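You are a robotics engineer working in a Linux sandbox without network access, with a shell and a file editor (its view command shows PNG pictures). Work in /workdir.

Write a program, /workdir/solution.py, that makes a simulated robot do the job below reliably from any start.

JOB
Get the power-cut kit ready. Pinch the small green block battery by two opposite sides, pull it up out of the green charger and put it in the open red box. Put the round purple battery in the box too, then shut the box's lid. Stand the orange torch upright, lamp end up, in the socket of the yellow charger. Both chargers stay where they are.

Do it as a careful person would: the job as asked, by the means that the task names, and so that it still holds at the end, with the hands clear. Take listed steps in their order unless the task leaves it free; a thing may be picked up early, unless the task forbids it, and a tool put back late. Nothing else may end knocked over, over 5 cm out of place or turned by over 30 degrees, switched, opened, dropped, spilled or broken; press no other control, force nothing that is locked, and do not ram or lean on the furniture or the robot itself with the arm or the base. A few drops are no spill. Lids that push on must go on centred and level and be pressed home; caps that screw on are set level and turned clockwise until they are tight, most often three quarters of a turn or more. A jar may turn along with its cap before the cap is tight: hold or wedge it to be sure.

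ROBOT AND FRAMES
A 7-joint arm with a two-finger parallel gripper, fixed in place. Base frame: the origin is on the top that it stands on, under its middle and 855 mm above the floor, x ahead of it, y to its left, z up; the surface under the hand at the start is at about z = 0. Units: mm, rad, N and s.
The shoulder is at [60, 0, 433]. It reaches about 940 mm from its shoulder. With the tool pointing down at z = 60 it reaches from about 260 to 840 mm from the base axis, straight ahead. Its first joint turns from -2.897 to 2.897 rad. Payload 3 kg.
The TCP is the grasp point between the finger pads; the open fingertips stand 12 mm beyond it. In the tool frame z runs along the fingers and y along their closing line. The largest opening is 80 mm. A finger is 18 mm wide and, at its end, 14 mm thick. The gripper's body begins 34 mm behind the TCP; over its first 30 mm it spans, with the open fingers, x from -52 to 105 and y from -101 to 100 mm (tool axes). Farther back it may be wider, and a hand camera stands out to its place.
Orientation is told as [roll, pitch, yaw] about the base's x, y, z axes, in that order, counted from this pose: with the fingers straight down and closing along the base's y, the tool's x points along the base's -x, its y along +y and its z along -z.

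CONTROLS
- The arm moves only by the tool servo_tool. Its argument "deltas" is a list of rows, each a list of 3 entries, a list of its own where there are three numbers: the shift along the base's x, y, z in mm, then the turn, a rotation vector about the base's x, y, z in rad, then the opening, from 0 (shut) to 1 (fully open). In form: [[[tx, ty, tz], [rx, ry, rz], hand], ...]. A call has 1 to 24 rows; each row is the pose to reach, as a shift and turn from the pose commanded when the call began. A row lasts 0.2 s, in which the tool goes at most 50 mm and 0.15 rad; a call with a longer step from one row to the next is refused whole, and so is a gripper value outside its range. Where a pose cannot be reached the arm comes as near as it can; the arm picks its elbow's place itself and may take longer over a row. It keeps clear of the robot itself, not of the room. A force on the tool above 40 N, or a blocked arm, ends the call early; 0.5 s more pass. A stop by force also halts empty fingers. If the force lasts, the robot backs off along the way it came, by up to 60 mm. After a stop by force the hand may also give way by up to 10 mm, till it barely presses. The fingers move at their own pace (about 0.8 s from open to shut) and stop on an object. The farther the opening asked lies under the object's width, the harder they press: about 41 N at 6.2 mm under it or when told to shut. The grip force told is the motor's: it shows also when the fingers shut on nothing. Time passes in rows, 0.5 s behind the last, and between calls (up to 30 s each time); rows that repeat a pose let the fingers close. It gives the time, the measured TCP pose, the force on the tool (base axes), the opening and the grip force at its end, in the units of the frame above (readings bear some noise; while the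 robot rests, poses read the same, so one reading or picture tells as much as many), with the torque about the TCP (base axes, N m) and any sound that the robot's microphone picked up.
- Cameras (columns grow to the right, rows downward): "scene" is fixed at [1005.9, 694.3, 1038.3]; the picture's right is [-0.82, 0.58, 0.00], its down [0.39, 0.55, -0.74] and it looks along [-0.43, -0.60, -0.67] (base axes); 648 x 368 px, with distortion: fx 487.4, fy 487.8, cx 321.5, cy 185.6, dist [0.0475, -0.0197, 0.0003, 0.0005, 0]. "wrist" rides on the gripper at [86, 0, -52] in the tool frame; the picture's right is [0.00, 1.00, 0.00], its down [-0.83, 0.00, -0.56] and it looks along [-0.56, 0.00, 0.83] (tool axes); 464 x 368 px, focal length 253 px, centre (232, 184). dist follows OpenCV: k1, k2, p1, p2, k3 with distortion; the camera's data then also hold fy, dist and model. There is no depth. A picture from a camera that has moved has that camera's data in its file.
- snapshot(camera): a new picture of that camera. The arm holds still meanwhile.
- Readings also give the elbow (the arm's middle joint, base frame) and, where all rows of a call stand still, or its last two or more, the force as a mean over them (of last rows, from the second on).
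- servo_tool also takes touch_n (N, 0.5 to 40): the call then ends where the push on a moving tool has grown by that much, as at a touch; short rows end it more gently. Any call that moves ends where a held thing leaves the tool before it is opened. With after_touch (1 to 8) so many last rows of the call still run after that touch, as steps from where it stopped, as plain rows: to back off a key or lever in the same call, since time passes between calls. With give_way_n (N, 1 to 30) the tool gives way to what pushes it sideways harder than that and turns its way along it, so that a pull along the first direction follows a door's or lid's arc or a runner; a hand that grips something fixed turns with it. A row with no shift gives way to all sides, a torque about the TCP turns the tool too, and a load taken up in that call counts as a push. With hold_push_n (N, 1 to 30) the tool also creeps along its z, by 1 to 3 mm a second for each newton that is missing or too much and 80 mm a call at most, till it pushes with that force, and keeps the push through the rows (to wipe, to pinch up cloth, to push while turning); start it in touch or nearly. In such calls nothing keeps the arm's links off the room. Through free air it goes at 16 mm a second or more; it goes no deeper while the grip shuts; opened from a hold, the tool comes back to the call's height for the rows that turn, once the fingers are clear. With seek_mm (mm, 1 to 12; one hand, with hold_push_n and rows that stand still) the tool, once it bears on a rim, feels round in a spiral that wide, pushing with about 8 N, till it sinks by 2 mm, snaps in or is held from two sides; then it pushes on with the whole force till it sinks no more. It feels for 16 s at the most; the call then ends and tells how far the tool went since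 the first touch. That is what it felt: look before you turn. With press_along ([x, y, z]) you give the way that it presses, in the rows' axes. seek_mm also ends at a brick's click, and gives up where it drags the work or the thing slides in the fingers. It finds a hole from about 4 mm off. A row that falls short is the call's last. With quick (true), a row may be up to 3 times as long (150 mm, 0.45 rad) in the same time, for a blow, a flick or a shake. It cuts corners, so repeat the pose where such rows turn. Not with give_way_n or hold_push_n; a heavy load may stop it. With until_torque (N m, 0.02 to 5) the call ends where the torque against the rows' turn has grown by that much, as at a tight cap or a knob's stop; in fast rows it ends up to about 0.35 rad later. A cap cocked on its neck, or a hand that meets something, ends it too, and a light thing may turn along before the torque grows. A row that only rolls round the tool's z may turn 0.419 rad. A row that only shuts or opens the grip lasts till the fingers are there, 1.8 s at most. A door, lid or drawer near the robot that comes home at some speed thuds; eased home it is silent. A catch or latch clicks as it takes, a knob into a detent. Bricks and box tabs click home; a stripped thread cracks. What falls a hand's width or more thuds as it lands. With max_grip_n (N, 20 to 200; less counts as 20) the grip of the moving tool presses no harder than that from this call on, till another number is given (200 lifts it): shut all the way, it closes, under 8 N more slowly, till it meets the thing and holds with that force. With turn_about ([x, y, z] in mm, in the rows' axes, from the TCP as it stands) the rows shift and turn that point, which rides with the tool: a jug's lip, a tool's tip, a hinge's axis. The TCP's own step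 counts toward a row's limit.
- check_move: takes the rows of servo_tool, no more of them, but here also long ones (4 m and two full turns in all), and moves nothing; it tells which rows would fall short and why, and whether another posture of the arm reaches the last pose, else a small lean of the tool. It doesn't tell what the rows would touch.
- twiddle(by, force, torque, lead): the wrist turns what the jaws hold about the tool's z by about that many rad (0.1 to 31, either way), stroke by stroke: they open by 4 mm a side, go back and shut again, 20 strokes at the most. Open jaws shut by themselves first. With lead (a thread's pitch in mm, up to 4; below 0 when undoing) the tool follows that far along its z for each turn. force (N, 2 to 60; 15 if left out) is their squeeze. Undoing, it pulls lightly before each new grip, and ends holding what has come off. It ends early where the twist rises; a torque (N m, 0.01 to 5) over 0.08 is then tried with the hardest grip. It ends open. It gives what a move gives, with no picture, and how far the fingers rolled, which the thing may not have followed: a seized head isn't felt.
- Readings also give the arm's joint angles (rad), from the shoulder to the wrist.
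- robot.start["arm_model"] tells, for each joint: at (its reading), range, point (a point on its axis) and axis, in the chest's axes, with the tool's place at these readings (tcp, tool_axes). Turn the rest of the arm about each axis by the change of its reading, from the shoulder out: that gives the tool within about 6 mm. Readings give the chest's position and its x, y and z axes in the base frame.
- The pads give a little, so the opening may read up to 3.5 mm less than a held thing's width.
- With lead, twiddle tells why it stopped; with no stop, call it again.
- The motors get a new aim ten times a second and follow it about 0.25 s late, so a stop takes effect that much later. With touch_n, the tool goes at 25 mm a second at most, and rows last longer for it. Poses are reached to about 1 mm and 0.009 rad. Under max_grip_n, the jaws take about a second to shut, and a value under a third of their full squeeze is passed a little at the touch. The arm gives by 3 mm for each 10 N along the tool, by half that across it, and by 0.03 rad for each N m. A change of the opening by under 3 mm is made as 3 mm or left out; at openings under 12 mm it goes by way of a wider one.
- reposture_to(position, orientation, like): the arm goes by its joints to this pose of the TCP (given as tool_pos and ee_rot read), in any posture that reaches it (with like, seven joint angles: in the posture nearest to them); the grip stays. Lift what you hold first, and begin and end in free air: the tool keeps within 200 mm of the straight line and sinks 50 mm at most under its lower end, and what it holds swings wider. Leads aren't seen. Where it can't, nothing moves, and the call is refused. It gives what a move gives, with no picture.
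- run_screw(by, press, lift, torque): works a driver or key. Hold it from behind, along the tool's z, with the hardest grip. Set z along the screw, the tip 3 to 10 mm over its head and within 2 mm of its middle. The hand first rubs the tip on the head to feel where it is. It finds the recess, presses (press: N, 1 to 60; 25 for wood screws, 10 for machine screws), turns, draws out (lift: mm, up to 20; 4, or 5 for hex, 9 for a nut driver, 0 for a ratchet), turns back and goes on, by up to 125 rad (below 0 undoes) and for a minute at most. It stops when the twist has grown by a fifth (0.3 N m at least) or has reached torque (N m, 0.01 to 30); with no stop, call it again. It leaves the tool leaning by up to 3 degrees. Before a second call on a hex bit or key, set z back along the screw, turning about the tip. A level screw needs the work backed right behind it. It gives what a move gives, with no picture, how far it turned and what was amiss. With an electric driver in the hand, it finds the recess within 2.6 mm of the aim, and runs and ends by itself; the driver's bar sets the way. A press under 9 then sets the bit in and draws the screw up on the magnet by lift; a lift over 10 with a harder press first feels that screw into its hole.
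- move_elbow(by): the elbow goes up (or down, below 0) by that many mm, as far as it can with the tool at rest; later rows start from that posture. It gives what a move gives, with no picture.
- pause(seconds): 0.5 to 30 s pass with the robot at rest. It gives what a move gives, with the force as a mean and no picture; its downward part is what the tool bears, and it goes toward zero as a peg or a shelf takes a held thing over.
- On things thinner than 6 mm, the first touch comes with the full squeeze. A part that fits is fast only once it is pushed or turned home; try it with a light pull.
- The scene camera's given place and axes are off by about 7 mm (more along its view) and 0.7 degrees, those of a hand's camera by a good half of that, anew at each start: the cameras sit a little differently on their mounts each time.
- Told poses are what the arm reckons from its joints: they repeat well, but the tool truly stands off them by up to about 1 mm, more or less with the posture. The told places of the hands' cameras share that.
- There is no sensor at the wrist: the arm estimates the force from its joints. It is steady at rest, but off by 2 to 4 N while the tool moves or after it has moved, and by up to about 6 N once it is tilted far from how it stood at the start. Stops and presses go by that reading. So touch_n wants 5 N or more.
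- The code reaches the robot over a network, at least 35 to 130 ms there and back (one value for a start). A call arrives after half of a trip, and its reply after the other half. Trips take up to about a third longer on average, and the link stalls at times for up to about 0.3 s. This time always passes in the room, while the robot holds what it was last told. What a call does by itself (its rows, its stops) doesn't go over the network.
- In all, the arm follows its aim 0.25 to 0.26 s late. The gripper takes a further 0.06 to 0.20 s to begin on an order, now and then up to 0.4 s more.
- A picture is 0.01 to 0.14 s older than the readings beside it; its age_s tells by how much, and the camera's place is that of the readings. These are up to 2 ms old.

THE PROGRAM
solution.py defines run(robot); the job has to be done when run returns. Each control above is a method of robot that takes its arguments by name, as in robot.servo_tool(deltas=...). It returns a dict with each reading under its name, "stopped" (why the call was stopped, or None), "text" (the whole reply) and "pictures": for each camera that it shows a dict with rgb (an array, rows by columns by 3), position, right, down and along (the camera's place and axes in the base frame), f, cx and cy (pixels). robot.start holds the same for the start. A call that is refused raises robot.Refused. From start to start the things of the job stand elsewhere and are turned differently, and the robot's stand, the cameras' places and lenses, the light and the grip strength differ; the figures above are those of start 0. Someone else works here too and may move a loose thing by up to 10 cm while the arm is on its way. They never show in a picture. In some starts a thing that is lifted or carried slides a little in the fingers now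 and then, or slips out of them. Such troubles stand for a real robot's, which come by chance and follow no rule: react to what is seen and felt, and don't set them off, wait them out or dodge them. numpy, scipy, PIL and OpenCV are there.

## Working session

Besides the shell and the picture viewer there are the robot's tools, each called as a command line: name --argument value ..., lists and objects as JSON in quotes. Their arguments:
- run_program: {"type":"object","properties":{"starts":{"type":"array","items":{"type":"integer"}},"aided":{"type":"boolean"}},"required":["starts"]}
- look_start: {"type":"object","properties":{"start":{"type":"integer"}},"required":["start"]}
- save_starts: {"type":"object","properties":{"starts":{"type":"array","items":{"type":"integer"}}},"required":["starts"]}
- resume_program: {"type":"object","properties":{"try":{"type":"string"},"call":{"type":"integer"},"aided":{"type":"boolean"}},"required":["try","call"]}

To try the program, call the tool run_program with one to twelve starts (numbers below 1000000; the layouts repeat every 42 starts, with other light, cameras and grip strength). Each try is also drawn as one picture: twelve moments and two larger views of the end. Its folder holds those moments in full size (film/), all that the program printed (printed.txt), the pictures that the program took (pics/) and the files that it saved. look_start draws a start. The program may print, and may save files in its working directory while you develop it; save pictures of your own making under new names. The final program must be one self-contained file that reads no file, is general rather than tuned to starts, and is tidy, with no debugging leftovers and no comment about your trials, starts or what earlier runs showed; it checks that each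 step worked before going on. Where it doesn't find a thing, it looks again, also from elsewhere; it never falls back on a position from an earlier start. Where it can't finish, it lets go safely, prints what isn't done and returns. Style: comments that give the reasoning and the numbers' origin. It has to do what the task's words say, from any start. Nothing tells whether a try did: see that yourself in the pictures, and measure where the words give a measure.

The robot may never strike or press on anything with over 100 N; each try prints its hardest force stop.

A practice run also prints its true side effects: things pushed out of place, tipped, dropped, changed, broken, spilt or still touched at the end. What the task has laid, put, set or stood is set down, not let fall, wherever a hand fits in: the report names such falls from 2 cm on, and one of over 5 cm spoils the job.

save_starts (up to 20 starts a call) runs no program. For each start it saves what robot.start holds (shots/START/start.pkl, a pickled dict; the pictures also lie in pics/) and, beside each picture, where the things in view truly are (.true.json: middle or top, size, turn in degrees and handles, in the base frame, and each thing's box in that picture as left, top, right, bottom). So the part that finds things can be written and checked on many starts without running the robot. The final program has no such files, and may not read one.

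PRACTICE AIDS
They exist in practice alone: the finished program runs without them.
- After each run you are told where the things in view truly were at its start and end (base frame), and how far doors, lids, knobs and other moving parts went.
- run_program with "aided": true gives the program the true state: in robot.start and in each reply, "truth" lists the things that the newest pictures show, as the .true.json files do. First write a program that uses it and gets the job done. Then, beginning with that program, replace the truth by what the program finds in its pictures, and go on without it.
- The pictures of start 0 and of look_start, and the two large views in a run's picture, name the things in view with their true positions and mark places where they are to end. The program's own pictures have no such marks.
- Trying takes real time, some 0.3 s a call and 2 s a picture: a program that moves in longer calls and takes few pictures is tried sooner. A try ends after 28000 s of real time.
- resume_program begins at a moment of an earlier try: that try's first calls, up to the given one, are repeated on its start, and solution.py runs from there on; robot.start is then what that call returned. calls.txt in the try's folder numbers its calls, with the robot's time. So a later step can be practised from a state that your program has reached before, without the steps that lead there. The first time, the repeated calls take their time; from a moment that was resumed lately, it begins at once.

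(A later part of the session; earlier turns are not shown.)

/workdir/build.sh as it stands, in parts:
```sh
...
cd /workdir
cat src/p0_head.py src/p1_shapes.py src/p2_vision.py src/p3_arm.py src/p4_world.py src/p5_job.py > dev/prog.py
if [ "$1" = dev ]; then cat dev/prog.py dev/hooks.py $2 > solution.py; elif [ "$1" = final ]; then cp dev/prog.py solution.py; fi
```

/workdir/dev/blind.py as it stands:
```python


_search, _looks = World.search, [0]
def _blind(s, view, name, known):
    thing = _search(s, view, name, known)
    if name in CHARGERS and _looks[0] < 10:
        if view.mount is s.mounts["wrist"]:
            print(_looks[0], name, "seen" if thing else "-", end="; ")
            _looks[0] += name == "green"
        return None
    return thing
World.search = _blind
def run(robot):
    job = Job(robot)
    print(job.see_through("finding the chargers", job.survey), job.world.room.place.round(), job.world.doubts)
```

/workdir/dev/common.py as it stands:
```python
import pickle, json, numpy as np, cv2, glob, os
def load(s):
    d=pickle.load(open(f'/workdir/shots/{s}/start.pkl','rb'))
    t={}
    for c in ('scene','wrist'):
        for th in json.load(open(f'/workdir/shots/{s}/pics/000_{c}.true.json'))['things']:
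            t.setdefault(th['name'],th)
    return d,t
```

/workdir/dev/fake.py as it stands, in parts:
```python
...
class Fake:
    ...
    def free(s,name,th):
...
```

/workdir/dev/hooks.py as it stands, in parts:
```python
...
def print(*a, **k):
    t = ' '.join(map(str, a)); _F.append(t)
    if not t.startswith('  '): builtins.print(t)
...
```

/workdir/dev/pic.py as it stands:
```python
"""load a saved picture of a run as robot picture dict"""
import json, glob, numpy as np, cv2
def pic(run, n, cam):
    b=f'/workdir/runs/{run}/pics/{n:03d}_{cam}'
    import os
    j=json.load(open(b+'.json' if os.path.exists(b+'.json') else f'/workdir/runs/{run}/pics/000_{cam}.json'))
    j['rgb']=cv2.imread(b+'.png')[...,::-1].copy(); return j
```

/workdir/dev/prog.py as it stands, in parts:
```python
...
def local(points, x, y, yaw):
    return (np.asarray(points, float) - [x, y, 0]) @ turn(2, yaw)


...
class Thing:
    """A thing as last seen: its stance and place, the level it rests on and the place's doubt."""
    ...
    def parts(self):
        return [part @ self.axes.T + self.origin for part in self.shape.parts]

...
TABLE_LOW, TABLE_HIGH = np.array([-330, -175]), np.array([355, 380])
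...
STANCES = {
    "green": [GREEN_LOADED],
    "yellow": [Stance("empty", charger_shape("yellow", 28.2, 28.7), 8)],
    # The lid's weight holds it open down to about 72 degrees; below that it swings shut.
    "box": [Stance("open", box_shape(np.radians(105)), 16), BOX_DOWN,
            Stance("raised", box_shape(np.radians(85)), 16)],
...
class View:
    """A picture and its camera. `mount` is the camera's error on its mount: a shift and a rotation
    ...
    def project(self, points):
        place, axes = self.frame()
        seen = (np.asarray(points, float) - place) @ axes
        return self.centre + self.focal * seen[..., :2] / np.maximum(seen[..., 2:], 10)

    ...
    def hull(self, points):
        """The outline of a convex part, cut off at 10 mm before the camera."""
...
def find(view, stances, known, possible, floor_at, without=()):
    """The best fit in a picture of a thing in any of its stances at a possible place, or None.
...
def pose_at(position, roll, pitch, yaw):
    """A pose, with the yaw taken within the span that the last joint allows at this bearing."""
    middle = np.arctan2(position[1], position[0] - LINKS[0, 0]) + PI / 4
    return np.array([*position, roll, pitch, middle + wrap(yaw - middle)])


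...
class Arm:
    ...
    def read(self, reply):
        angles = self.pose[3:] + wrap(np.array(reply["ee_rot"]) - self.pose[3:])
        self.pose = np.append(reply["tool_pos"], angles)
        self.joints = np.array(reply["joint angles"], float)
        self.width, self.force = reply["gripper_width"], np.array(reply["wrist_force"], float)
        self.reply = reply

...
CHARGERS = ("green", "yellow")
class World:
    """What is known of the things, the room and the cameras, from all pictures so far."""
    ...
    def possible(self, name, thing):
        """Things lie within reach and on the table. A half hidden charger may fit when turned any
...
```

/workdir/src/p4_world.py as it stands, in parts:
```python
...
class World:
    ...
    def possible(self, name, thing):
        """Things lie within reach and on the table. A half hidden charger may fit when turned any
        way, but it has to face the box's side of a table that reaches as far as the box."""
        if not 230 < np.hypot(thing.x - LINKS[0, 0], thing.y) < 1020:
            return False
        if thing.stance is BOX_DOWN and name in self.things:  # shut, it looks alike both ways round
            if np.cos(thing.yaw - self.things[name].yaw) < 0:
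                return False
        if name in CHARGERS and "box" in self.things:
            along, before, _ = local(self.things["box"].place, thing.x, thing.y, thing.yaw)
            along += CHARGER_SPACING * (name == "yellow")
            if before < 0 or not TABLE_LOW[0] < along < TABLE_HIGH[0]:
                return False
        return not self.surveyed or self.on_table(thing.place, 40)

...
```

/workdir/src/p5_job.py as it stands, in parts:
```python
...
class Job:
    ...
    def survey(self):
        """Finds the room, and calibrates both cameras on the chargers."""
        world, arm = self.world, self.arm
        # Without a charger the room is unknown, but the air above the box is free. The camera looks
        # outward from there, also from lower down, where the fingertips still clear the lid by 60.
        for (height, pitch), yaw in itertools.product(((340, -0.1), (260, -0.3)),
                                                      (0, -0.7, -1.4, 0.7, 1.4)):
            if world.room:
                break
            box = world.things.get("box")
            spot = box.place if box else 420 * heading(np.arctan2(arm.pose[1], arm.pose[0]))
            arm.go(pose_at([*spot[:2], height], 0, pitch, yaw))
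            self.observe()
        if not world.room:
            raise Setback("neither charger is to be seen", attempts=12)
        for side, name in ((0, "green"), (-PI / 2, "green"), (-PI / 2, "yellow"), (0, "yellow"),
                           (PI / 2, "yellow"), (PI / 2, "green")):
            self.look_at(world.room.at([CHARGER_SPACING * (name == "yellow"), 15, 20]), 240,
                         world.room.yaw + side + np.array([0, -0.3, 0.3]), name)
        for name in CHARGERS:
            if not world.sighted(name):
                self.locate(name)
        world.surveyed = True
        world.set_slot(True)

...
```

run_program --starts '[1039,16,35,32,9]'

```text
start 1039: the program ran to its end; ended at 71 s after 54 calls; force stops 0; side effects: none; picture: runs/034_start1039/film.png
truly, at the start (base frame, mm): charged spare battery middle [600.0, -220.0, 38.0], turned 180.0 degrees; lunch box middle [533.0, 22.0, 22.0], turned -131.0 degrees; torch battery middle [704.0, -137.0, 16.0], turned -9.0 degrees; second lunch box lid middle [618.0, -51.0, 110.0], turned to 105.0 degrees (shut 0.0, open 105.0); orange torch middle [827.0, -48.0, 86.0], turned 114.0 degrees; torch charger cradle top [840.0, -220.0, 13.0], turned 180.0 degrees; spares cabinet tape drawer middle [456.0, -293.0, 375.0], slid to 0.0 (shut 0.0, open 120.0); spares cabinet hooks drawer middle [456.0, -293.0, 443.0], slid to 0.0 (shut 0.0, open 120.0); spares cabinet washers drawer middle [343.0, -293.0, 375.0], slid to 0.0 (shut 0.0, open 120.0); spares cabinet found keys drawer middle [343.0, -293.0, 443.0], slid to 0.0 (shut 0.0, open 120.0); spares cabinet knobs drawer middle [456.0, -293.0, 511.0], slid to -0.0 (shut 0.0, open 120.0); spares cabinet bulbs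 drawer middle [569.0, -293.0, 375.0], slid to 0.0 (shut 0.0, open 120.0); spares cabinet plugs drawer middle [569.0, -293.0, 443.0], slid to 0.0 (shut 0.0, open 120.0)
truly, at the end (base frame, mm): charged spare battery middle [600.0, -220.0, 38.0], turned 180.0 degrees; lunch box middle [533.0, 22.0, 22.0], turned -131.0 degrees; torch battery middle [704.0, -137.0, 16.0], turned -9.0 degrees; second lunch box lid middle [618.0, -51.0, 110.0], turned to 105.0 degrees (shut 0.0, open 105.0); orange torch middle [827.0, -48.0, 86.0], turned 114.0 degrees; torch charger cradle top [840.0, -220.0, 13.0], turned 180.0 degrees; battery charger middle [600.0, -203.0, 17.0], turned 180.0 degrees; spares cabinet bulbs drawer middle [569.0, -293.0, 375.0], slid to 0.0 (shut 0.0, open 120.0); torch charger plug middle [760.0, -388.0, 125.0], turned 180.0 degrees; torch charger middle [840.0, -203.0, 17.0], turned 180.0 degrees; spares cabinet plugs drawer middle [569.0, -293.0, 443.0], slid to 0.0 (shut 0.0, open 120.0); battery charger cord middle [548.0, -332.0, 22.0]; spares cabinet tape drawer middle [456.0, -293.0, 375.0], slid to 0.0 (shut 0.0, open 120.0); torch charger cord middle [787.0, -335.0, 22.0]; spares cabinet hooks drawer middle [456.0, -293.0, 443.0], slid to 0.0 (shut 0.0, open 120.0); spares cabinet glides drawer middle [569.0, -293.0, 511.0], slid to 0.0 (shut 0.0, open 120.0)
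truly, parts that move: second lunch box lid turns from 0 (shut) to 105 (open) degrees: 105 at the start, 105 to 105 on the way, 105 at the end; spares cabinet tape drawer slides from 0 (shut) to 120 (open) mm: 0 at the start, 0 to 0 on the way, 0 at the end; spares cabinet hooks drawer slides from 0 (shut) to 120 (open) mm: 0 at the start, 0 to 0 on the way, 0 at the end; spares cabinet washers drawer slides from 0 (shut) to 120 (open) mm: 0 at the start, 0 to 0 on the way, 0 at the end; spares cabinet found keys drawer slides from 0 (shut) to 120 (open) mm: 0 at the start, 0 to 0 on the way, 0 at the end; spares cabinet knobs drawer slides from 0 (shut) to 120 (open) mm: -0 at the start, -0 to -0 on the way, -0 at the end; spares cabinet bulbs drawer slides from 0 (shut) to 120 (open) mm: 0 at the start, 0 to 0 on the way, 0 at the end; spares cabinet plugs drawer slides from 0 (shut) to 120 (open) mm: 0 at the start, 0 to 0 on the way, 0 at the end
0 yellow -; 0 green -; 1 yellow -; 1 green -; 2 yellow -; 2 green -; 3 yellow seen; 3 green -; 4 yellow -; 4 green -; 5 yellow seen; 5 green -; 6 yellow -; 6 green -; 7 yellow -; 7 green -; 8 yellow -; 8 green -; 9 yellow -; 9 green -; True [ 597. -226.    0.] {'wrist': 8.057112077344655, 'scene': 28.0}

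start 16: the program ran to its end; ended at 67 s after 54 calls; force stops 0; side effects: none; picture: runs/034_start16/film.png
truly, at the start (base frame, mm): charged spare battery middle [600.0, -220.0, 38.0], turned 180.0 degrees; lunch box middle [473.0, -51.0, 22.0], turned -176.0 degrees; torch battery middle [710.0, -107.0, 16.0], turned -140.0 degrees; second lunch box lid middle [480.0, -163.0, 110.0], turned to 105.0 degrees (shut 0.0, open 105.0); orange torch middle [781.0, 84.0, 86.0], turned -107.0 degrees; torch charger cradle top [840.0, -220.0, 13.0], turned 180.0 degrees
truly, at the end (base frame, mm): charged spare battery middle [600.0, -220.0, 38.0], turned 180.0 degrees; lunch box middle [473.0, -51.0, 22.0], turned -176.0 degrees; torch battery middle [710.0, -107.0, 16.0], turned -140.0 degrees; second lunch box lid middle [480.0, -163.0, 110.0], turned to 105.0 degrees (shut 0.0, open 105.0); orange torch middle [781.0, 84.0, 86.0], turned -107.0 degrees; torch charger cradle top [840.0, -220.0, 13.0], turned 180.0 degrees; battery charger middle [600.0, -203.0, 17.0], turned 180.0 degrees; torch charger middle [840.0, -203.0, 17.0], turned 180.0 degrees; torch charger cord middle [787.0, -335.0, 22.0]; torch charger plug middle [760.0, -388.0, 125.0], turned 180.0 degrees; battery charger cord middle [548.0, -332.0, 22.0]; battery charger plug middle [520.0, -388.0, 125.0], turned 180.0 degrees; spares cabinet bulbs drawer middle [569.0, -293.0, 375.0], slid to 0.0 (shut 0.0, open 120.0); spares cabinet plugs drawer middle [569.0, -293.0, 443.0], slid to 0.0 (shut 0.0, open 120.0); spares cabinet tape drawer middle [456.0, -293.0, 375.0], slid to 0.0 (shut 0.0, open 120.0); spares cabinet hooks drawer middle [456.0, -293.0, 443.0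], slid to 0.0 (shut 0.0, open 120.0)
truly, parts that move: second lunch box lid turns from 0 (shut) to 105 (open) degrees: 105 at the start, 105 to 105 on the way, 105 at the end; spares cabinet tape drawer slides from 0 (shut) to 120 (open) mm: 0 at the start, 0 to 0 on the way, 0 at the end; spares cabinet bulbs drawer slides from 0 (shut) to 120 (open) mm: 0 at the start, 0 to 0 on the way, 0 at the end; spares cabinet hooks drawer slides from 0 (shut) to 120 (open) mm: 0 at the start, 0 to 0 on the way, 0 at the end; spares cabinet plugs drawer slides from 0 (shut) to 120 (open) mm: 0 at the start, 0 to 0 on the way, 0 at the end; spares cabinet washers drawer slides from 0 (shut) to 120 (open) mm: 0 at the start, 0 to 0 on the way, 0 at the end; spares cabinet found keys drawer slides from 0 (shut) to 120 (open) mm: 0 at the start, 0 to 0 on the way, 0 at the end; spares cabinet knobs drawer slides from 0 (shut) to 120 (open) mm: -0 at the start, -0 to -0 on the way, -0 at the end
0 yellow -; 0 green -; 1 yellow seen; 1 green -; 2 yellow seen; 2 green -; 3 yellow seen; 3 green -; 4 yellow seen; 4 green -; 5 yellow seen; 5 green -; 6 yellow seen; 6 green -; 7 yellow seen; 7 green -; 8 yellow seen; 8 green -; 9 yellow -; 9 green -; True [ 601. -220.    0.] {'wrist': 1.5, 'scene': 28.0}

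start 35: the program ran to its end; ended at 103 s after 64 calls; force stops 0; side effects: none; picture: runs/034_start35/film.png
truly, at the start (base frame, mm): charged spare battery middle [220.0, 550.0, 38.0], turned -90.0 degrees; lunch box middle [50.0, 404.0, 22.0], turned 176.0 degrees; torch battery middle [141.0, 687.0, 16.0], turned -102.0 degrees; second lunch box lid middle [42.0, 292.0, 110.0], turned to 105.0 degrees (shut 0.0, open 105.0); orange torch middle [7.0, 615.0, 86.0], turned -112.0 degrees; torch charger cradle top [220.0, 790.0, 13.0], turned -90.0 degrees; spares cabinet bulbs drawer middle [293.0, 520.0, 375.0], slid to 0.0 (shut 0.0, open 120.0); spares cabinet plugs drawer middle [293.0, 520.0, 443.0], slid to 0.0 (shut 0.0, open 120.0); spares cabinet glides drawer middle [293.0, 520.0, 511.0], slid to 0.0 (shut 0.0, open 120.0); spares cabinet found keys drawer middle [293.0, 294.0, 443.0], slid to 0.0 (shut 0.0, open 120.0); spares cabinet pen cells drawer middle [293.0, 520.0, 579.0], slid to 0.0 (shut 0.0, open 120.0); battery charger plug middle [388.0, 470.0, 125.0], turned -90.0 degrees; battery charger middle [203.0, 550.0, 17.0], turned -90.0 degrees; spares cabinet odd bits drawer middle [293.0, 181.0, 375.0], slid to 0.0 (shut 0.0, open 120.0); battery charger cord middle [332.0, 498.0, 22.0]; torch charger plug middle [388.0, 710.0, 125.0], turned -90.0 degrees
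truly, at the end (base frame, mm): charged spare battery middle [220.0, 550.0, 38.0], turned -90.0 degrees; lunch box middle [50.0, 404.0, 22.0], turned 176.0 degrees; torch battery middle [141.0, 687.0, 16.0], turned -102.0 degrees; second lunch box lid middle [42.0, 292.0, 110.0], turned to 105.0 degrees (shut 0.0, open 105.0); orange torch middle [7.0, 615.0, 86.0], turned -112.0 degrees; torch charger cradle top [220.0, 790.0, 13.0], turned -90.0 degrees; battery charger middle [203.0, 550.0, 17.0], turned -90.0 degrees; battery charger cord middle [332.0, 498.0, 22.0]; battery charger plug middle [388.0, 470.0, 125.0], turned -90.0 degrees; spares cabinet bulbs drawer middle [293.0, 520.0, 375.0], slid to 0.0 (shut 0.0, open 120.0); torch charger plug middle [388.0, 710.0, 125.0], turned -90.0 degrees; torch charger middle [203.0, 790.0, 17.0], turned -90.0 degrees; torch charger cord middle [335.0, 737.0, 22.0]; spares cabinet tape drawer middle [293.0, 407.0, 375.0], slid to 0.0 (shut 0.0, open 120.0); spares cabinet plugs drawer middle [293.0, 520.0, 443.0], slid to 0.0 (shut 0.0, open 120.0); spares cabinet hooks drawer middle [293.0, 407.0, 443.0], slid to 0.0 (shut 0.0, open 120.0)
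truly, parts that move: second lunch box lid turns from 0 (shut) to 105 (open) degrees: 105 at the start, 105 to 105 on the way, 105 at the end; spares cabinet bulbs drawer slides from 0 (shut) to 120 (open) mm: 0 at the start, 0 to 0 on the way, 0 at the end; spares cabinet plugs drawer slides from 0 (shut) to 120 (open) mm: 0 at the start, 0 to 0 on the way, 0 at the end; spares cabinet glides drawer slides from 0 (shut) to 120 (open) mm: 0 at the start, 0 to 0 on the way, 0 at the end; spares cabinet found keys drawer slides from 0 (shut) to 120 (open) mm: 0 at the start, 0 to 0 on the way, 0 at the end; spares cabinet pen cells drawer slides from 0 (shut) to 120 (open) mm: 0 at the start, 0 to 0 on the way, 0 at the end; spares cabinet odd bits drawer slides from 0 (shut) to 120 (open) mm: 0 at the start, 0 to 0 on the way, 0 at the end; spares cabinet tape drawer slides from 0 (shut) to 120 (open) mm: 0 at the start, 0 to 0 on the way, 0 at the end
0 yellow seen; 0 green seen; 1 yellow seen; 1 green seen; 2 yellow -; 2 green seen; 3 yellow -; 3 green -; 4 yellow seen; 4 green seen; 5 yellow seen; 5 green seen; 6 yellow -; 6 green seen; 7 yellow -; 7 green seen; 8 yellow -; 8 green -; 9 yellow seen; 9 green seen; True [222. 550.   0.] {'wrist': 1.5, 'scene': 28.0}

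start 32: the program ran to its end; ended at 67 s after 54 calls; force stops 0; side effects: none; picture: runs/034_start32/film.png
truly, at the start (base frame, mm): charged spare battery middle [500.0, -220.0, 38.0], turned 180.0 degrees; lunch box middle [352.0, 47.0, 22.0], turned -78.0 degrees; torch battery middle [588.0, -125.0, 16.0], turned -178.0 degrees; second lunch box lid middle [461.0, 70.0, 110.0], turned to 105.0 degrees (shut 0.0, open 105.0); orange torch middle [697.0, 65.0, 86.0], turned 59.0 degrees; torch charger cradle top [740.0, -220.0, 13.0], turned 180.0 degrees; spares cabinet bulbs drawer middle [469.0, -293.0, 375.0], slid to 0.0 (shut 0.0, open 120.0); spares cabinet tape drawer middle [356.0, -293.0, 375.0], slid to 0.0 (shut 0.0, open 120.0); spares cabinet hooks drawer middle [356.0, -293.0, 443.0], slid to 0.0 (shut 0.0, open 120.0); spares cabinet glides drawer middle [469.0, -293.0, 511.0], slid to 0.0 (shut 0.0, open 120.0); spares cabinet knobs drawer middle [356.0, -293.0, 511.0], slid to -0.0 (shut 0.0, open 120.0); spares cabinet pen cells drawer middle [469.0, -293.0, 579.0], slid to 0.0 (shut 0.0, open 120.0); spares cabinet washers drawer middle [243.0, -293.0, 375.0], slid to 0.0 (shut 0.0, open 120.0); spares cabinet found keys drawer middle [243.0, -293.0, 443.0], slid to 0.0 (shut 0.0, open 120.0); spares cabinet torch cells drawer middle [356.0, -293.0, 579.0], slid to 0.0 (shut 0.0, open 120.0); battery charger middle [500.0, -203.0, 17.0], turned 180.0 degrees
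truly, at the end (base frame, mm): charged spare battery middle [500.0, -220.0, 38.0], turned 180.0 degrees; lunch box middle [352.0, 47.0, 22.0], turned -78.0 degrees; torch battery middle [588.0, -125.0, 16.0], turned -178.0 degrees; second lunch box lid middle [461.0, 70.0, 110.0], turned to 105.0 degrees (shut 0.0, open 105.0); orange torch middle [697.0, 65.0, 86.0], turned 59.0 degrees; torch charger cradle top [740.0, -220.0, 13.0], turned 180.0 degrees; battery charger middle [500.0, -203.0, 17.0], turned 180.0 degrees; battery charger cord middle [448.0, -332.0, 22.0]; battery charger plug middle [420.0, -388.0, 125.0], turned 180.0 degrees; torch charger middle [740.0, -203.0, 17.0], turned 180.0 degrees; torch charger cord middle [687.0, -335.0, 22.0]; spares cabinet washers drawer middle [243.0, -293.0, 375.0], slid to 0.0 (shut 0.0, open 120.0); spares cabinet glides drawer middle [469.0, -293.0, 511.0], slid to 0.0 (shut 0.0, open 120.0); spares cabinet pen cells drawer middle [469.0, -293.0, 579.0], slid to 0.0 (shut 0.0, open 120.0)
truly, parts that move: second lunch box lid turns from 0 (shut) to 105 (open) degrees: 105 at the start, 105 to 105 on the way, 105 at the end; spares cabinet bulbs drawer slides from 0 (shut) to 120 (open) mm: 0 at the start, 0 to 0 on the way, 0 at the end; spares cabinet tape drawer slides from 0 (shut) to 120 (open) mm: 0 at the start, 0 to 0 on the way, 0 at the end; spares cabinet hooks drawer slides from 0 (shut) to 120 (open) mm: 0 at the start, 0 to 0 on the way, 0 at the end; spares cabinet glides drawer slides from 0 (shut) to 120 (open) mm: 0 at the start, 0 to 0 on the way, 0 at the end; spares cabinet knobs drawer slides from 0 (shut) to 120 (open) mm: -0 at the start, -0 to -0 on the way, -0 at the end; spares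 cabinet pen cells drawer slides from 0 (shut) to 120 (open) mm: 0 at the start, 0 to 0 on the way, 0 at the end; spares cabinet washers drawer slides from 0 (shut) to 120 (open) mm: 0 at the start, 0 to 0 on the way, 0 at the end
0 yellow seen; 0 green seen; 1 yellow seen; 1 green seen; 2 yellow seen; 2 green seen; 3 yellow seen; 3 green seen; 4 yellow -; 4 green seen; 5 yellow seen; 5 green -; finding the chargers: stopped in row 7: the arm was blocked (forearm on something outside); the commanded pose is now the measured one
6 yellow seen; 6 green seen; 7 yellow seen; 7 green seen; 8 yellow seen; 8 green seen; 9 yellow -; 9 green -; finding the chargers: stopped in row 5: the arm was blocked (forearm on something outside); the commanded pose is now the measured one
True [ 499. -221.    0.] {'wrist': 1.5, 'scene': 28.0}

start 9: the program ran to its end; ended at 68 s after 53 calls; force stops 0; side effects: none; picture: runs/034_start9/film.png
truly, at the start (base frame, mm): charged spare battery middle [550.0, -220.0, 38.0], turned 180.0 degrees; lunch box middle [434.0, 41.0, 22.0], turned 13.0 degrees; torch battery middle [634.0, -142.0, 16.0], turned 42.0 degrees; second lunch box lid middle [409.0, 150.0, 110.0], turned to 105.0 degrees (shut 0.0, open 105.0); orange torch middle [597.0, 1.0, 86.0], turned -82.0 degrees; torch charger cradle top [790.0, -220.0, 13.0], turned 180.0 degrees; spares cabinet bulbs drawer middle [519.0, -293.0, 375.0], slid to 0.0 (shut 0.0, open 120.0); spares cabinet plugs drawer middle [519.0, -293.0, 443.0], slid to 0.0 (shut 0.0, open 120.0); spares cabinet glides drawer middle [519.0, -293.0, 511.0], slid to 0.0 (shut 0.0, open 120.0); spares cabinet tape drawer middle [406.0, -293.0, 375.0], slid to 0.0 (shut 0.0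, open 120.0); torch charger plug middle [710.0, -388.0, 125.0], turned 180.0 degrees; spares cabinet hooks drawer middle [406.0, -293.0, 443.0], slid to 0.0 (shut 0.0, open 120.0); spares cabinet pen cells drawer middle [519.0, -293.0, 579.0], slid to 0.0 (shut 0.0, open 120.0); battery charger middle [550.0, -203.0, 17.0], turned 180.0 degrees; spares cabinet knobs drawer middle [406.0, -293.0, 511.0], slid to -0.0 (shut 0.0, open 120.0); battery charger plug middle [470.0, -388.0, 125.0], turned 180.0 degrees
truly, at the end (base frame, mm): charged spare battery middle [550.0, -220.0, 38.0], turned 180.0 degrees; lunch box middle [434.0, 41.0, 22.0], turned 13.0 degrees; torch battery middle [634.0, -142.0, 16.0], turned 42.0 degrees; second lunch box lid middle [409.0, 150.0, 110.0], turned to 105.0 degrees (shut 0.0, open 105.0); orange torch middle [597.0, 1.0, 86.0], turned -82.0 degrees; torch charger cradle top [790.0, -220.0, 13.0], turned 180.0 degrees; battery charger middle [550.0, -203.0, 17.0], turned 180.0 degrees; battery charger cord middle [498.0, -332.0, 22.0]; battery charger plug middle [470.0, -388.0, 125.0], turned 180.0 degrees; torch charger middle [790.0, -203.0, 17.0], turned 180.0 degrees; torch charger cord middle [737.0, -335.0, 22.0]; spares cabinet tape drawer middle [406.0, -293.0, 375.0], slid to 0.0 (shut 0.0, open 120.0); spares cabinet washers drawer middle [293.0, -293.0, 375.0], slid to 0.0 (shut 0.0, open 120.0); spares cabinet pen cells drawer middle [519.0, -293.0, 579.0], slid to 0.0 (shut 0.0, open 120.0)
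truly, parts that move: second lunch box lid turns from 0 (shut) to 105 (open) degrees: 105 at the start, 105 to 105 on the way, 105 at the end; spares cabinet bulbs drawer slides from 0 (shut) to 120 (open) mm: 0 at the start, 0 to 0 on the way, 0 at the end; spares cabinet plugs drawer slides from 0 (shut) to 120 (open) mm: 0 at the start, 0 to 0 on the way, 0 at the end; spares cabinet glides drawer slides from 0 (shut) to 120 (open) mm: 0 at the start, 0 to 0 on the way, 0 at the end; spares cabinet tape drawer slides from 0 (shut) to 120 (open) mm: 0 at the start, 0 to 0 on the way, 0 at the end; spares cabinet hooks drawer slides from 0 (shut) to 120 (open) mm: 0 at the start, 0 to 0 on the way, 0 at the end; spares cabinet pen cells drawer slides from 0 (shut) to 120 (open) mm: 0 at the start, 0 to 0 on the way, 0 at the end; spares cabinet knobs drawer slides from 0 (shut) to 120 (open) mm: -0 at the start, -0 to -0 on the way, -0 at the end
0 yellow seen; 0 green seen; 1 yellow seen; 1 green seen; 2 yellow seen; 2 green seen; 3 yellow seen; 3 green seen; 4 yellow -; 4 green -; 5 yellow seen; 5 green -; 6 yellow seen; 6 green seen; 7 yellow seen; 7 green seen; 8 yellow -; 8 green seen; 9 yellow -; 9 green -; True [ 551. -221.    0.] {'wrist': 1.5, 'scene': 28.0}
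```

```bash
cd /workdir; cp solution_v9_final.py solution.py; grep -n -i "block" runs/034_start32/calls.txt | cut -c1-400; sed -n 14,24p runs/034_start32/calls.txt | cut -c1-260; python - <<'EOF'
import cv2,numpy as np,glob
F=sorted(glob.glob('/workdir/runs/034_start1039/pics/*_wrist.png'));print([f[-13:-10] for f in F])
T=[]
for f in F[-7:]:
    im=cv2.imread(f);im=(255*(im/255.)**0.75).astype(np.uint8);im=cv2.resize(im,(371,294),interpolation=cv2.INTER_AREA);cv2.putText(im,f[-13:-10],(5,20),0,0.7,(0,255,255),2);T.append(im)
F=sorted(glob.glob('/workdir/runs/034_start32/pics/*_scene.png'));print([f[-13:-10] for f in F])
im=cv2.imread(F[6]);T.append(cv2.resize(im[:,130:594],(371,294)))
cv2.imwrite('/tmp/a.png',np.vstack([np.hstack(T[:4]),np.hstack(T[4:])]))
EOF
```

```text
14 15.8 s snapshot
15 16.0 s snapshot
16 18.8 s servo_tool
17 21.4 s servo_tool
18 21.5 s snapshot
19 21.6 s snapshot
20 24.2 s servo_tool
21 24.2 s snapshot
22 24.3 s snapshot
23 26.9 s servo_tool
24 26.9 s snapshot
['000', '003', '006', '009', '013', '016', '019', '022', '025', '029', '032', '036', '042', '048', '051', '057', '060']
['000', '002', '005', '008', '012', '015', '020', '023', '026', '029', '034', '040', '046', '049', '052', '055', '058']
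```

View /tmp/a.png

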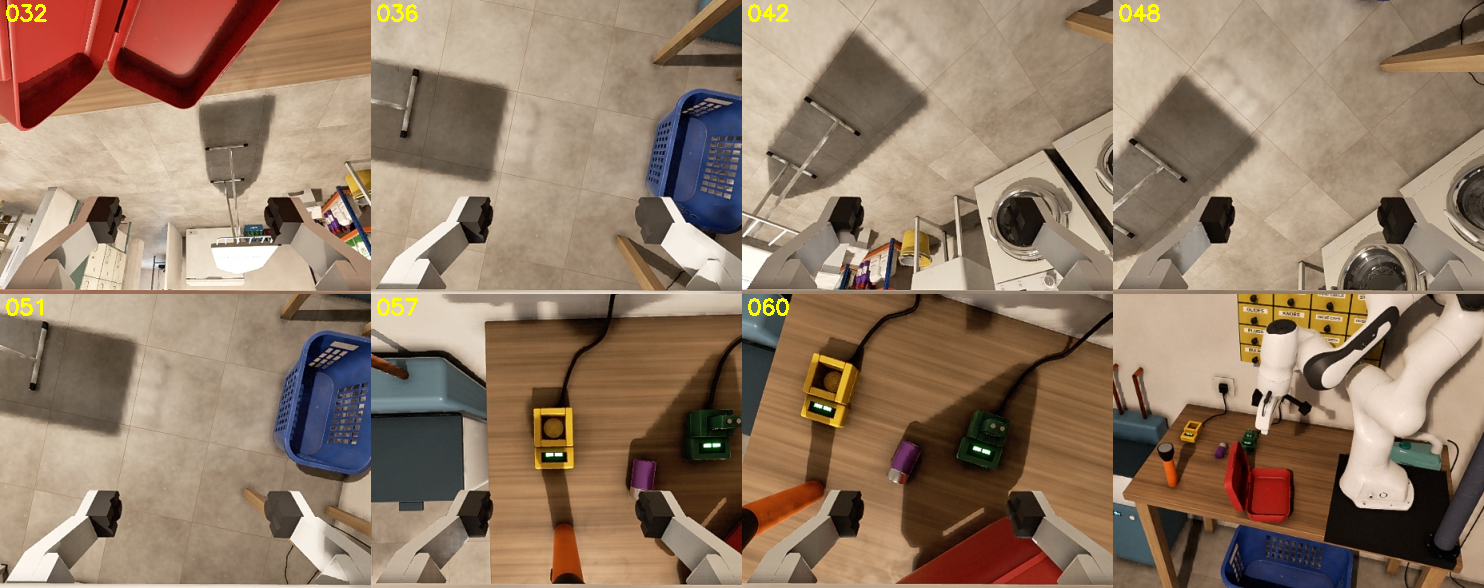

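```bash
cd /workdir/dev; cat > /tmp/z.py <<'EOF'
import sys;sys.path.insert(0,'/workdir/dev')
from prog import *
from pic import pic
from common import load
class R: Refused=Exception
r=R();r.start=load(31)[0];w=World(r);box=Thing(STANCES['box'][0],533,22,np.radians(-131));w.things['box']=box
import glob,os
T=[]
for cam,ns in(('scene',(28,31,35)),('wrist',(29,32))):
  for n in ns:
    v=View(pic('034_start1039',n,cam),np.zeros(6),5)
    for name in CHARGERS:
        f=find(v,STANCES[name],None,lambda th:w.possible(name,th),lambda p:0.0)
        if f:
            px=v.project(f.place).astype(int);print(cam,n,name,f.place.round(),round(np.degrees(f.yaw)),round(f.doubt),local(box.place,f.x,f.y,f.yaw).round(),px)
            im=v.rgb[...,::-1].copy()
            for p in f.parts(): cv2.polylines(im,[v.hull(p).astype(np.int32)],True,(255,0,255),1)
            x,y=np.clip(px-50,0,v.size-100);T.append(cv2.resize(im[y:y+100,x:x+100],None,fx=3,fy=3))
cv2.imwrite('/tmp/a.png',np.hstack(T))
EOF
python /tmp/z.py
```

```text
scene 28 yellow [ 848. -228.    0.] 0 7 [-316.  249.    0.] [155 273]
scene 31 green [ 617. -215.    0.] 61 14 [168. 187.   0.] [261 238]
scene 31 yellow [ 848. -228.    0.] 0 7 [-317.  248.    0.] [155 273]
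scene 35 green [ 607. -220.    0.] 1 14 [-69. 244.   0.] [263 235]
scene 35 yellow [ 848. -228.    0.] 0 7 [-316.  249.    0.] [155 273]
wrist 32 yellow [108. 513.   0.] 209 10 [-139.  635.    0.] [448 226]
```

View /tmp/a.png

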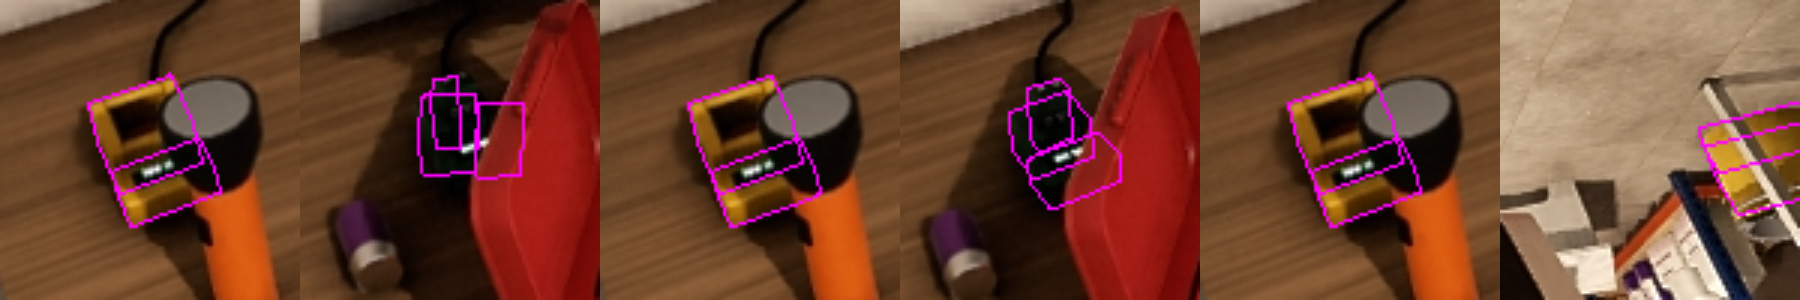

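```bash
cd /workdir; python - <<'EOF'
def rep(f,a,b):
    s=open(f).read();assert s.count(a)==1,a;open(f,'w').write(s.replace(a,b))
rep('src/p4_world.py','''        """Things lie within reach and on the table. A half hidden charger may fit when turned any
        way, but it has to face the box's side of a table that reaches as far as the box."""''',
'''        """Things lie within reach and on the table. A charger tells where the table is, so it has
        to face the box and put it on the table, give or take 110 for a first guess at its yaw."""''')
rep('src/p4_world.py','''            if before < 0 or not TABLE_LOW[0] < along < TABLE_HIGH[0]:
''','''            if not (0 < before < TABLE_HIGH[1] + 110 and TABLE_LOW[0] < along < TABLE_HIGH[0]):
''')
rep('src/p5_job.py','''        # Without a charger the room is unknown, but the air above the box is free. The camera looks
        # outward from there, also from lower down, where the fingertips still clear the lid by 60.
        for (height, pitch), yaw in itertools.product(((340, -0.1), (260, -0.3)),
                                                      (0, -0.7, -1.4, 0.7, 1.4)):
''','''        # Without a charger the room is unknown, but the air above the box is free, down to where
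        # the fingertips clear the lid by 60. The hand looks round upright, so only the wrist turns.
        for height, yaw in itertools.product((340, 260), (0, -0.7, -1.4, 0.7, 1.4)):
''')
rep('src/p5_job.py','''pose_at([*spot[:2], height], 0, pitch, yaw)''','''pose_at([*spot[:2], height], 0, 0, yaw)''')
EOF
./build.sh; awk 'length>100' dev/prog.py; cd dev; cat prog.py blind.py > ../solution.py
```

```text
(no output)
```

run_program --starts '[32,10,4861]'

```text
start 32: the program ran to its end; ended at 65 s after 53 calls; force stops 0; side effects: none; picture: runs/035_start32/film.png
truly, at the start (base frame, mm): charged spare battery middle [500.0, -220.0, 38.0], turned 180.0 degrees; lunch box middle [352.0, 47.0, 22.0], turned -78.0 degrees; torch battery middle [588.0, -125.0, 16.0], turned -178.0 degrees; second lunch box lid middle [461.0, 70.0, 110.0], turned to 105.0 degrees (shut 0.0, open 105.0); orange torch middle [697.0, 65.0, 86.0], turned 59.0 degrees; torch charger cradle top [740.0, -220.0, 13.0], turned 180.0 degrees; spares cabinet bulbs drawer middle [469.0, -293.0, 375.0], slid to 0.0 (shut 0.0, open 120.0); spares cabinet tape drawer middle [356.0, -293.0, 375.0], slid to 0.0 (shut 0.0, open 120.0); spares cabinet hooks drawer middle [356.0, -293.0, 443.0], slid to 0.0 (shut 0.0, open 120.0); spares cabinet glides drawer middle [469.0, -293.0, 511.0], slid to 0.0 (shut 0.0, open 120.0); spares cabinet knobs drawer middle [356.0, -293.0, 511.0], slid to -0.0 (shut 0.0, open 120.0); spares cabinet pen cells drawer middle [469.0, -293.0, 579.0], slid to 0.0 (shut 0.0, open 120.0); spares cabinet washers drawer middle [243.0, -293.0, 375.0], slid to 0.0 (shut 0.0, open 120.0); spares cabinet found keys drawer middle [243.0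, -293.0, 443.0], slid to 0.0 (shut 0.0, open 120.0); spares cabinet torch cells drawer middle [356.0, -293.0, 579.0], slid to 0.0 (shut 0.0, open 120.0); battery charger middle [500.0, -203.0, 17.0], turned 180.0 degrees
truly, at the end (base frame, mm): charged spare battery middle [500.0, -220.0, 38.0], turned 180.0 degrees; lunch box middle [352.0, 47.0, 22.0], turned -78.0 degrees; torch battery middle [588.0, -125.0, 16.0], turned -178.0 degrees; second lunch box lid middle [461.0, 70.0, 110.0], turned to 105.0 degrees (shut 0.0, open 105.0); orange torch middle [697.0, 65.0, 86.0], turned 59.0 degrees; torch charger cradle top [740.0, -220.0, 13.0], turned 180.0 degrees; battery charger middle [500.0, -203.0, 17.0], turned 180.0 degrees; battery charger cord middle [448.0, -332.0, 22.0]; battery charger plug middle [420.0, -388.0, 125.0], turned 180.0 degrees; torch charger middle [740.0, -203.0, 17.0], turned 180.0 degrees; torch charger cord middle [687.0, -335.0, 22.0]; spares cabinet glides drawer middle [469.0, -293.0, 511.0], slid to 0.0 (shut 0.0, open 120.0); spares cabinet pen cells drawer middle [469.0, -293.0, 579.0], slid to 0.0 (shut 0.0, open 120.0)
truly, parts that move: second lunch box lid turns from 0 (shut) to 105 (open) degrees: 105 at the start, 105 to 105 on the way, 105 at the end; spares cabinet bulbs drawer slides from 0 (shut) to 120 (open) mm: 0 at the start, 0 to 0 on the way, 0 at the end; spares cabinet tape drawer slides from 0 (shut) to 120 (open) mm: 0 at the start, 0 to 0 on the way, 0 at the end; spares cabinet hooks drawer slides from 0 (shut) to 120 (open) mm: 0 at the start, 0 to 0 on the way, 0 at the end; spares cabinet glides drawer slides from 0 (shut) to 120 (open) mm: 0 at the start, 0 to 0 on the way, 0 at the end; spares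 cabinet knobs drawer slides from 0 (shut) to 120 (open) mm: -0 at the start, -0 to -0 on the way, -0 at the end; spares cabinet pen cells drawer slides from 0 (shut) to 120 (open) mm: 0 at the start, 0 to 0 on the way, 0 at the end; spares cabinet washers drawer slides from 0 (shut) to 120 (open) mm: 0 at the start, 0 to 0 on the way, 0 at the end
0 yellow seen; 0 green seen; 1 yellow seen; 1 green seen; 2 yellow seen; 2 green seen; 3 yellow seen; 3 green seen; 4 yellow -; 4 green seen; 5 yellow -; 5 green -; 6 yellow -; 6 green seen; 7 yellow seen; 7 green seen; 8 yellow seen; 8 green seen; 9 yellow -; 9 green -; finding the chargers: stopped in row 3: the arm was blocked (forearm on something outside); the commanded pose is now the measured one
True [ 499. -222.    0.] {'wrist': 1.5, 'scene': 28.0}

start 10: the program ran to its end; ended at 71 s after 56 calls; force stops 0; side effects: none; picture: runs/035_start10/film.png
truly, at the start (base frame, mm): charged spare battery middle [500.0, -220.0, 38.0], turned 180.0 degrees; lunch box middle [360.0, -12.0, 22.0], turned -19.0 degrees; torch battery middle [609.0, -36.0, 16.0], turned -71.0 degrees; second lunch box lid middle [397.0, 94.0, 110.0], turned to 105.0 degrees (shut 0.0, open 105.0); orange torch middle [665.0, -187.0, 86.0], turned 179.0 degrees; torch charger cradle top [740.0, -220.0, 13.0], turned 180.0 degrees
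truly, at the end (base frame, mm): charged spare battery middle [500.0, -220.0, 38.0], turned 180.0 degrees; lunch box middle [360.0, -12.0, 22.0], turned -19.0 degrees; torch battery middle [609.0, -36.0, 16.0], turned -71.0 degrees; second lunch box lid middle [397.0, 94.0, 110.0], turned to 105.0 degrees (shut 0.0, open 105.0); orange torch middle [665.0, -187.0, 86.0], turned 179.0 degrees; torch charger cradle top [740.0, -220.0, 13.0], turned 180.0 degrees; battery charger middle [500.0, -203.0, 17.0], turned 180.0 degrees; battery charger cord middle [448.0, -332.0, 22.0]; battery charger plug middle [420.0, -388.0, 125.0], turned 180.0 degrees; spares cabinet bulbs drawer middle [469.0, -293.0, 375.0], slid to 0.0 (shut 0.0, open 120.0); torch charger plug middle [660.0, -388.0, 125.0], turned 180.0 degrees; torch charger middle [740.0, -203.0, 17.0], turned 180.0 degrees; torch charger cord middle [687.0, -335.0, 22.0]; spares cabinet tape drawer middle [356.0, -293.0, 375.0], slid to 0.0 (shut 0.0, open 120.0); spares cabinet plugs drawer middle [469.0, -293.0, 443.0], slid to 0.0 (shut 0.0, open 120.0); spares cabinet hooks drawer middle [356.0, -293.0, 443.0], slid to 0.0 (shut 0.0, open 120.0)
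truly, parts that move: second lunch box lid turns from 0 (shut) to 105 (open) degrees: 105 at the start, 105 to 105 on the way, 105 at the end; spares cabinet tape drawer slides from 0 (shut) to 120 (open) mm: 0 at the start, 0 to 0 on the way, 0 at the end; spares cabinet hooks drawer slides from 0 (shut) to 120 (open) mm: 0 at the start, 0 to 0 on the way, 0 at the end; spares cabinet bulbs drawer slides from 0 (shut) to 120 (open) mm: 0 at the start, 0 to 0 on the way, 0 at the end; spares cabinet washers drawer slides from 0 (shut) to 120 (open) mm: 0 at the start, 0 to 0 on the way, 0 at the end; spares cabinet plugs drawer slides from 0 (shut) to 120 (open) mm: 0 at the start, 0 to 0 on the way, 0 at the end; spares cabinet found keys drawer slides from 0 (shut) to 120 (open) mm: 0 at the start, 0 to 0 on the way, 0 at the end; spares cabinet knobs drawer slides from 0 (shut) to 120 (open) mm: -0 at the start, -0 to -0 on the way, -0 at the end
0 yellow seen; 0 green -; 1 yellow -; 1 green seen; 2 yellow seen; 2 green seen; 3 yellow seen; 3 green seen; 4 yellow -; 4 green seen; 5 yellow -; 5 green -; 6 yellow seen; 6 green seen; 7 yellow seen; 7 green seen; 8 yellow -; 8 green seen; 9 yellow -; 9 green seen; True [ 501. -222.    0.] {'wrist': 1.5, 'scene': 28.0}

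start 4861: the program ran to its end; ended at 73 s after 58 calls; force stops 0; side effects: none; picture: runs/035_start4861/film.png
truly, at the start (base frame, mm): charged spare battery middle [600.0, -220.0, 38.0], turned 180.0 degrees; lunch box middle [533.0, 22.0, 22.0], turned -131.0 degrees; torch battery middle [704.0, -137.0, 16.0], turned -9.0 degrees; second lunch box lid middle [618.0, -51.0, 110.0], turned to 105.0 degrees (shut 0.0, open 105.0); orange torch middle [827.0, -48.0, 86.0], turned 114.0 degrees; torch charger cradle top [840.0, -220.0, 13.0], turned 180.0 degrees
truly, at the end (base frame, mm): charged spare battery middle [600.0, -220.0, 38.0], turned 180.0 degrees; lunch box middle [533.0, 22.0, 22.0], turned -131.0 degrees; torch battery middle [704.0, -137.0, 16.0], turned -9.0 degrees; second lunch box lid middle [618.0, -51.0, 110.0], turned to 105.0 degrees (shut 0.0, open 105.0); orange torch middle [827.0, -48.0, 86.0], turned 114.0 degrees; torch charger cradle top [840.0, -220.0, 13.0], turned 180.0 degrees; battery charger middle [600.0, -203.0, 17.0], turned 180.0 degrees; torch charger plug middle [760.0, -388.0, 125.0], turned 180.0 degrees; torch charger middle [840.0, -203.0, 17.0], turned 180.0 degrees; battery charger cord middle [548.0, -332.0, 22.0]; torch charger cord middle [787.0, -335.0, 22.0]; battery charger plug middle [520.0, -388.0, 125.0], turned 180.0 degrees; spares cabinet bulbs drawer middle [569.0, -293.0, 375.0], slid to 0.0 (shut 0.0, open 120.0); spares cabinet plugs drawer middle [569.0, -293.0, 443.0], slid to 0.0 (shut 0.0, open 120.0); spares cabinet tape drawer middle [456.0, -293.0, 375.0], slid to 0.0 (shut 0.0, open 120.0); spares cabinet hooks drawer middle [456.0, -293.0, 443.0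], slid to 0.0 (shut 0.0, open 120.0)
truly, parts that move: second lunch box lid turns from 0 (shut) to 105 (open) degrees: 105 at the start, 105 to 105 on the way, 105 at the end; spares cabinet bulbs drawer slides from 0 (shut) to 120 (open) mm: 0 at the start, 0 to 0 on the way, 0 at the end; spares cabinet tape drawer slides from 0 (shut) to 120 (open) mm: 0 at the start, 0 to 0 on the way, 0 at the end; spares cabinet plugs drawer slides from 0 (shut) to 120 (open) mm: 0 at the start, 0 to 0 on the way, 0 at the end; spares cabinet hooks drawer slides from 0 (shut) to 120 (open) mm: 0 at the start, 0 to 0 on the way, 0 at the end; spares cabinet glides drawer slides from 0 (shut) to 120 (open) mm: 0 at the start, 0 to 0 on the way, 0 at the end; spares cabinet knobs drawer slides from 0 (shut) to 120 (open) mm: -0 at the start, -0 to -0 on the way, -0 at the end; spares cabinet washers drawer slides from 0 (shut) to 120 (open) mm: 0 at the start, 0 to 0 on the way, 0 at the end
0 yellow -; 0 green -; 1 yellow seen; 1 green -; 2 yellow seen; 2 green -; 3 yellow seen; 3 green -; 4 yellow seen; 4 green -; 5 yellow -; 5 green -; 6 yellow -; 6 green -; 7 yellow -; 7 green -; 8 yellow -; 8 green -; 9 yellow -; 9 green -; True [ 601. -222.    0.] {'wrist': 1.5, 'scene': 28.0}
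```

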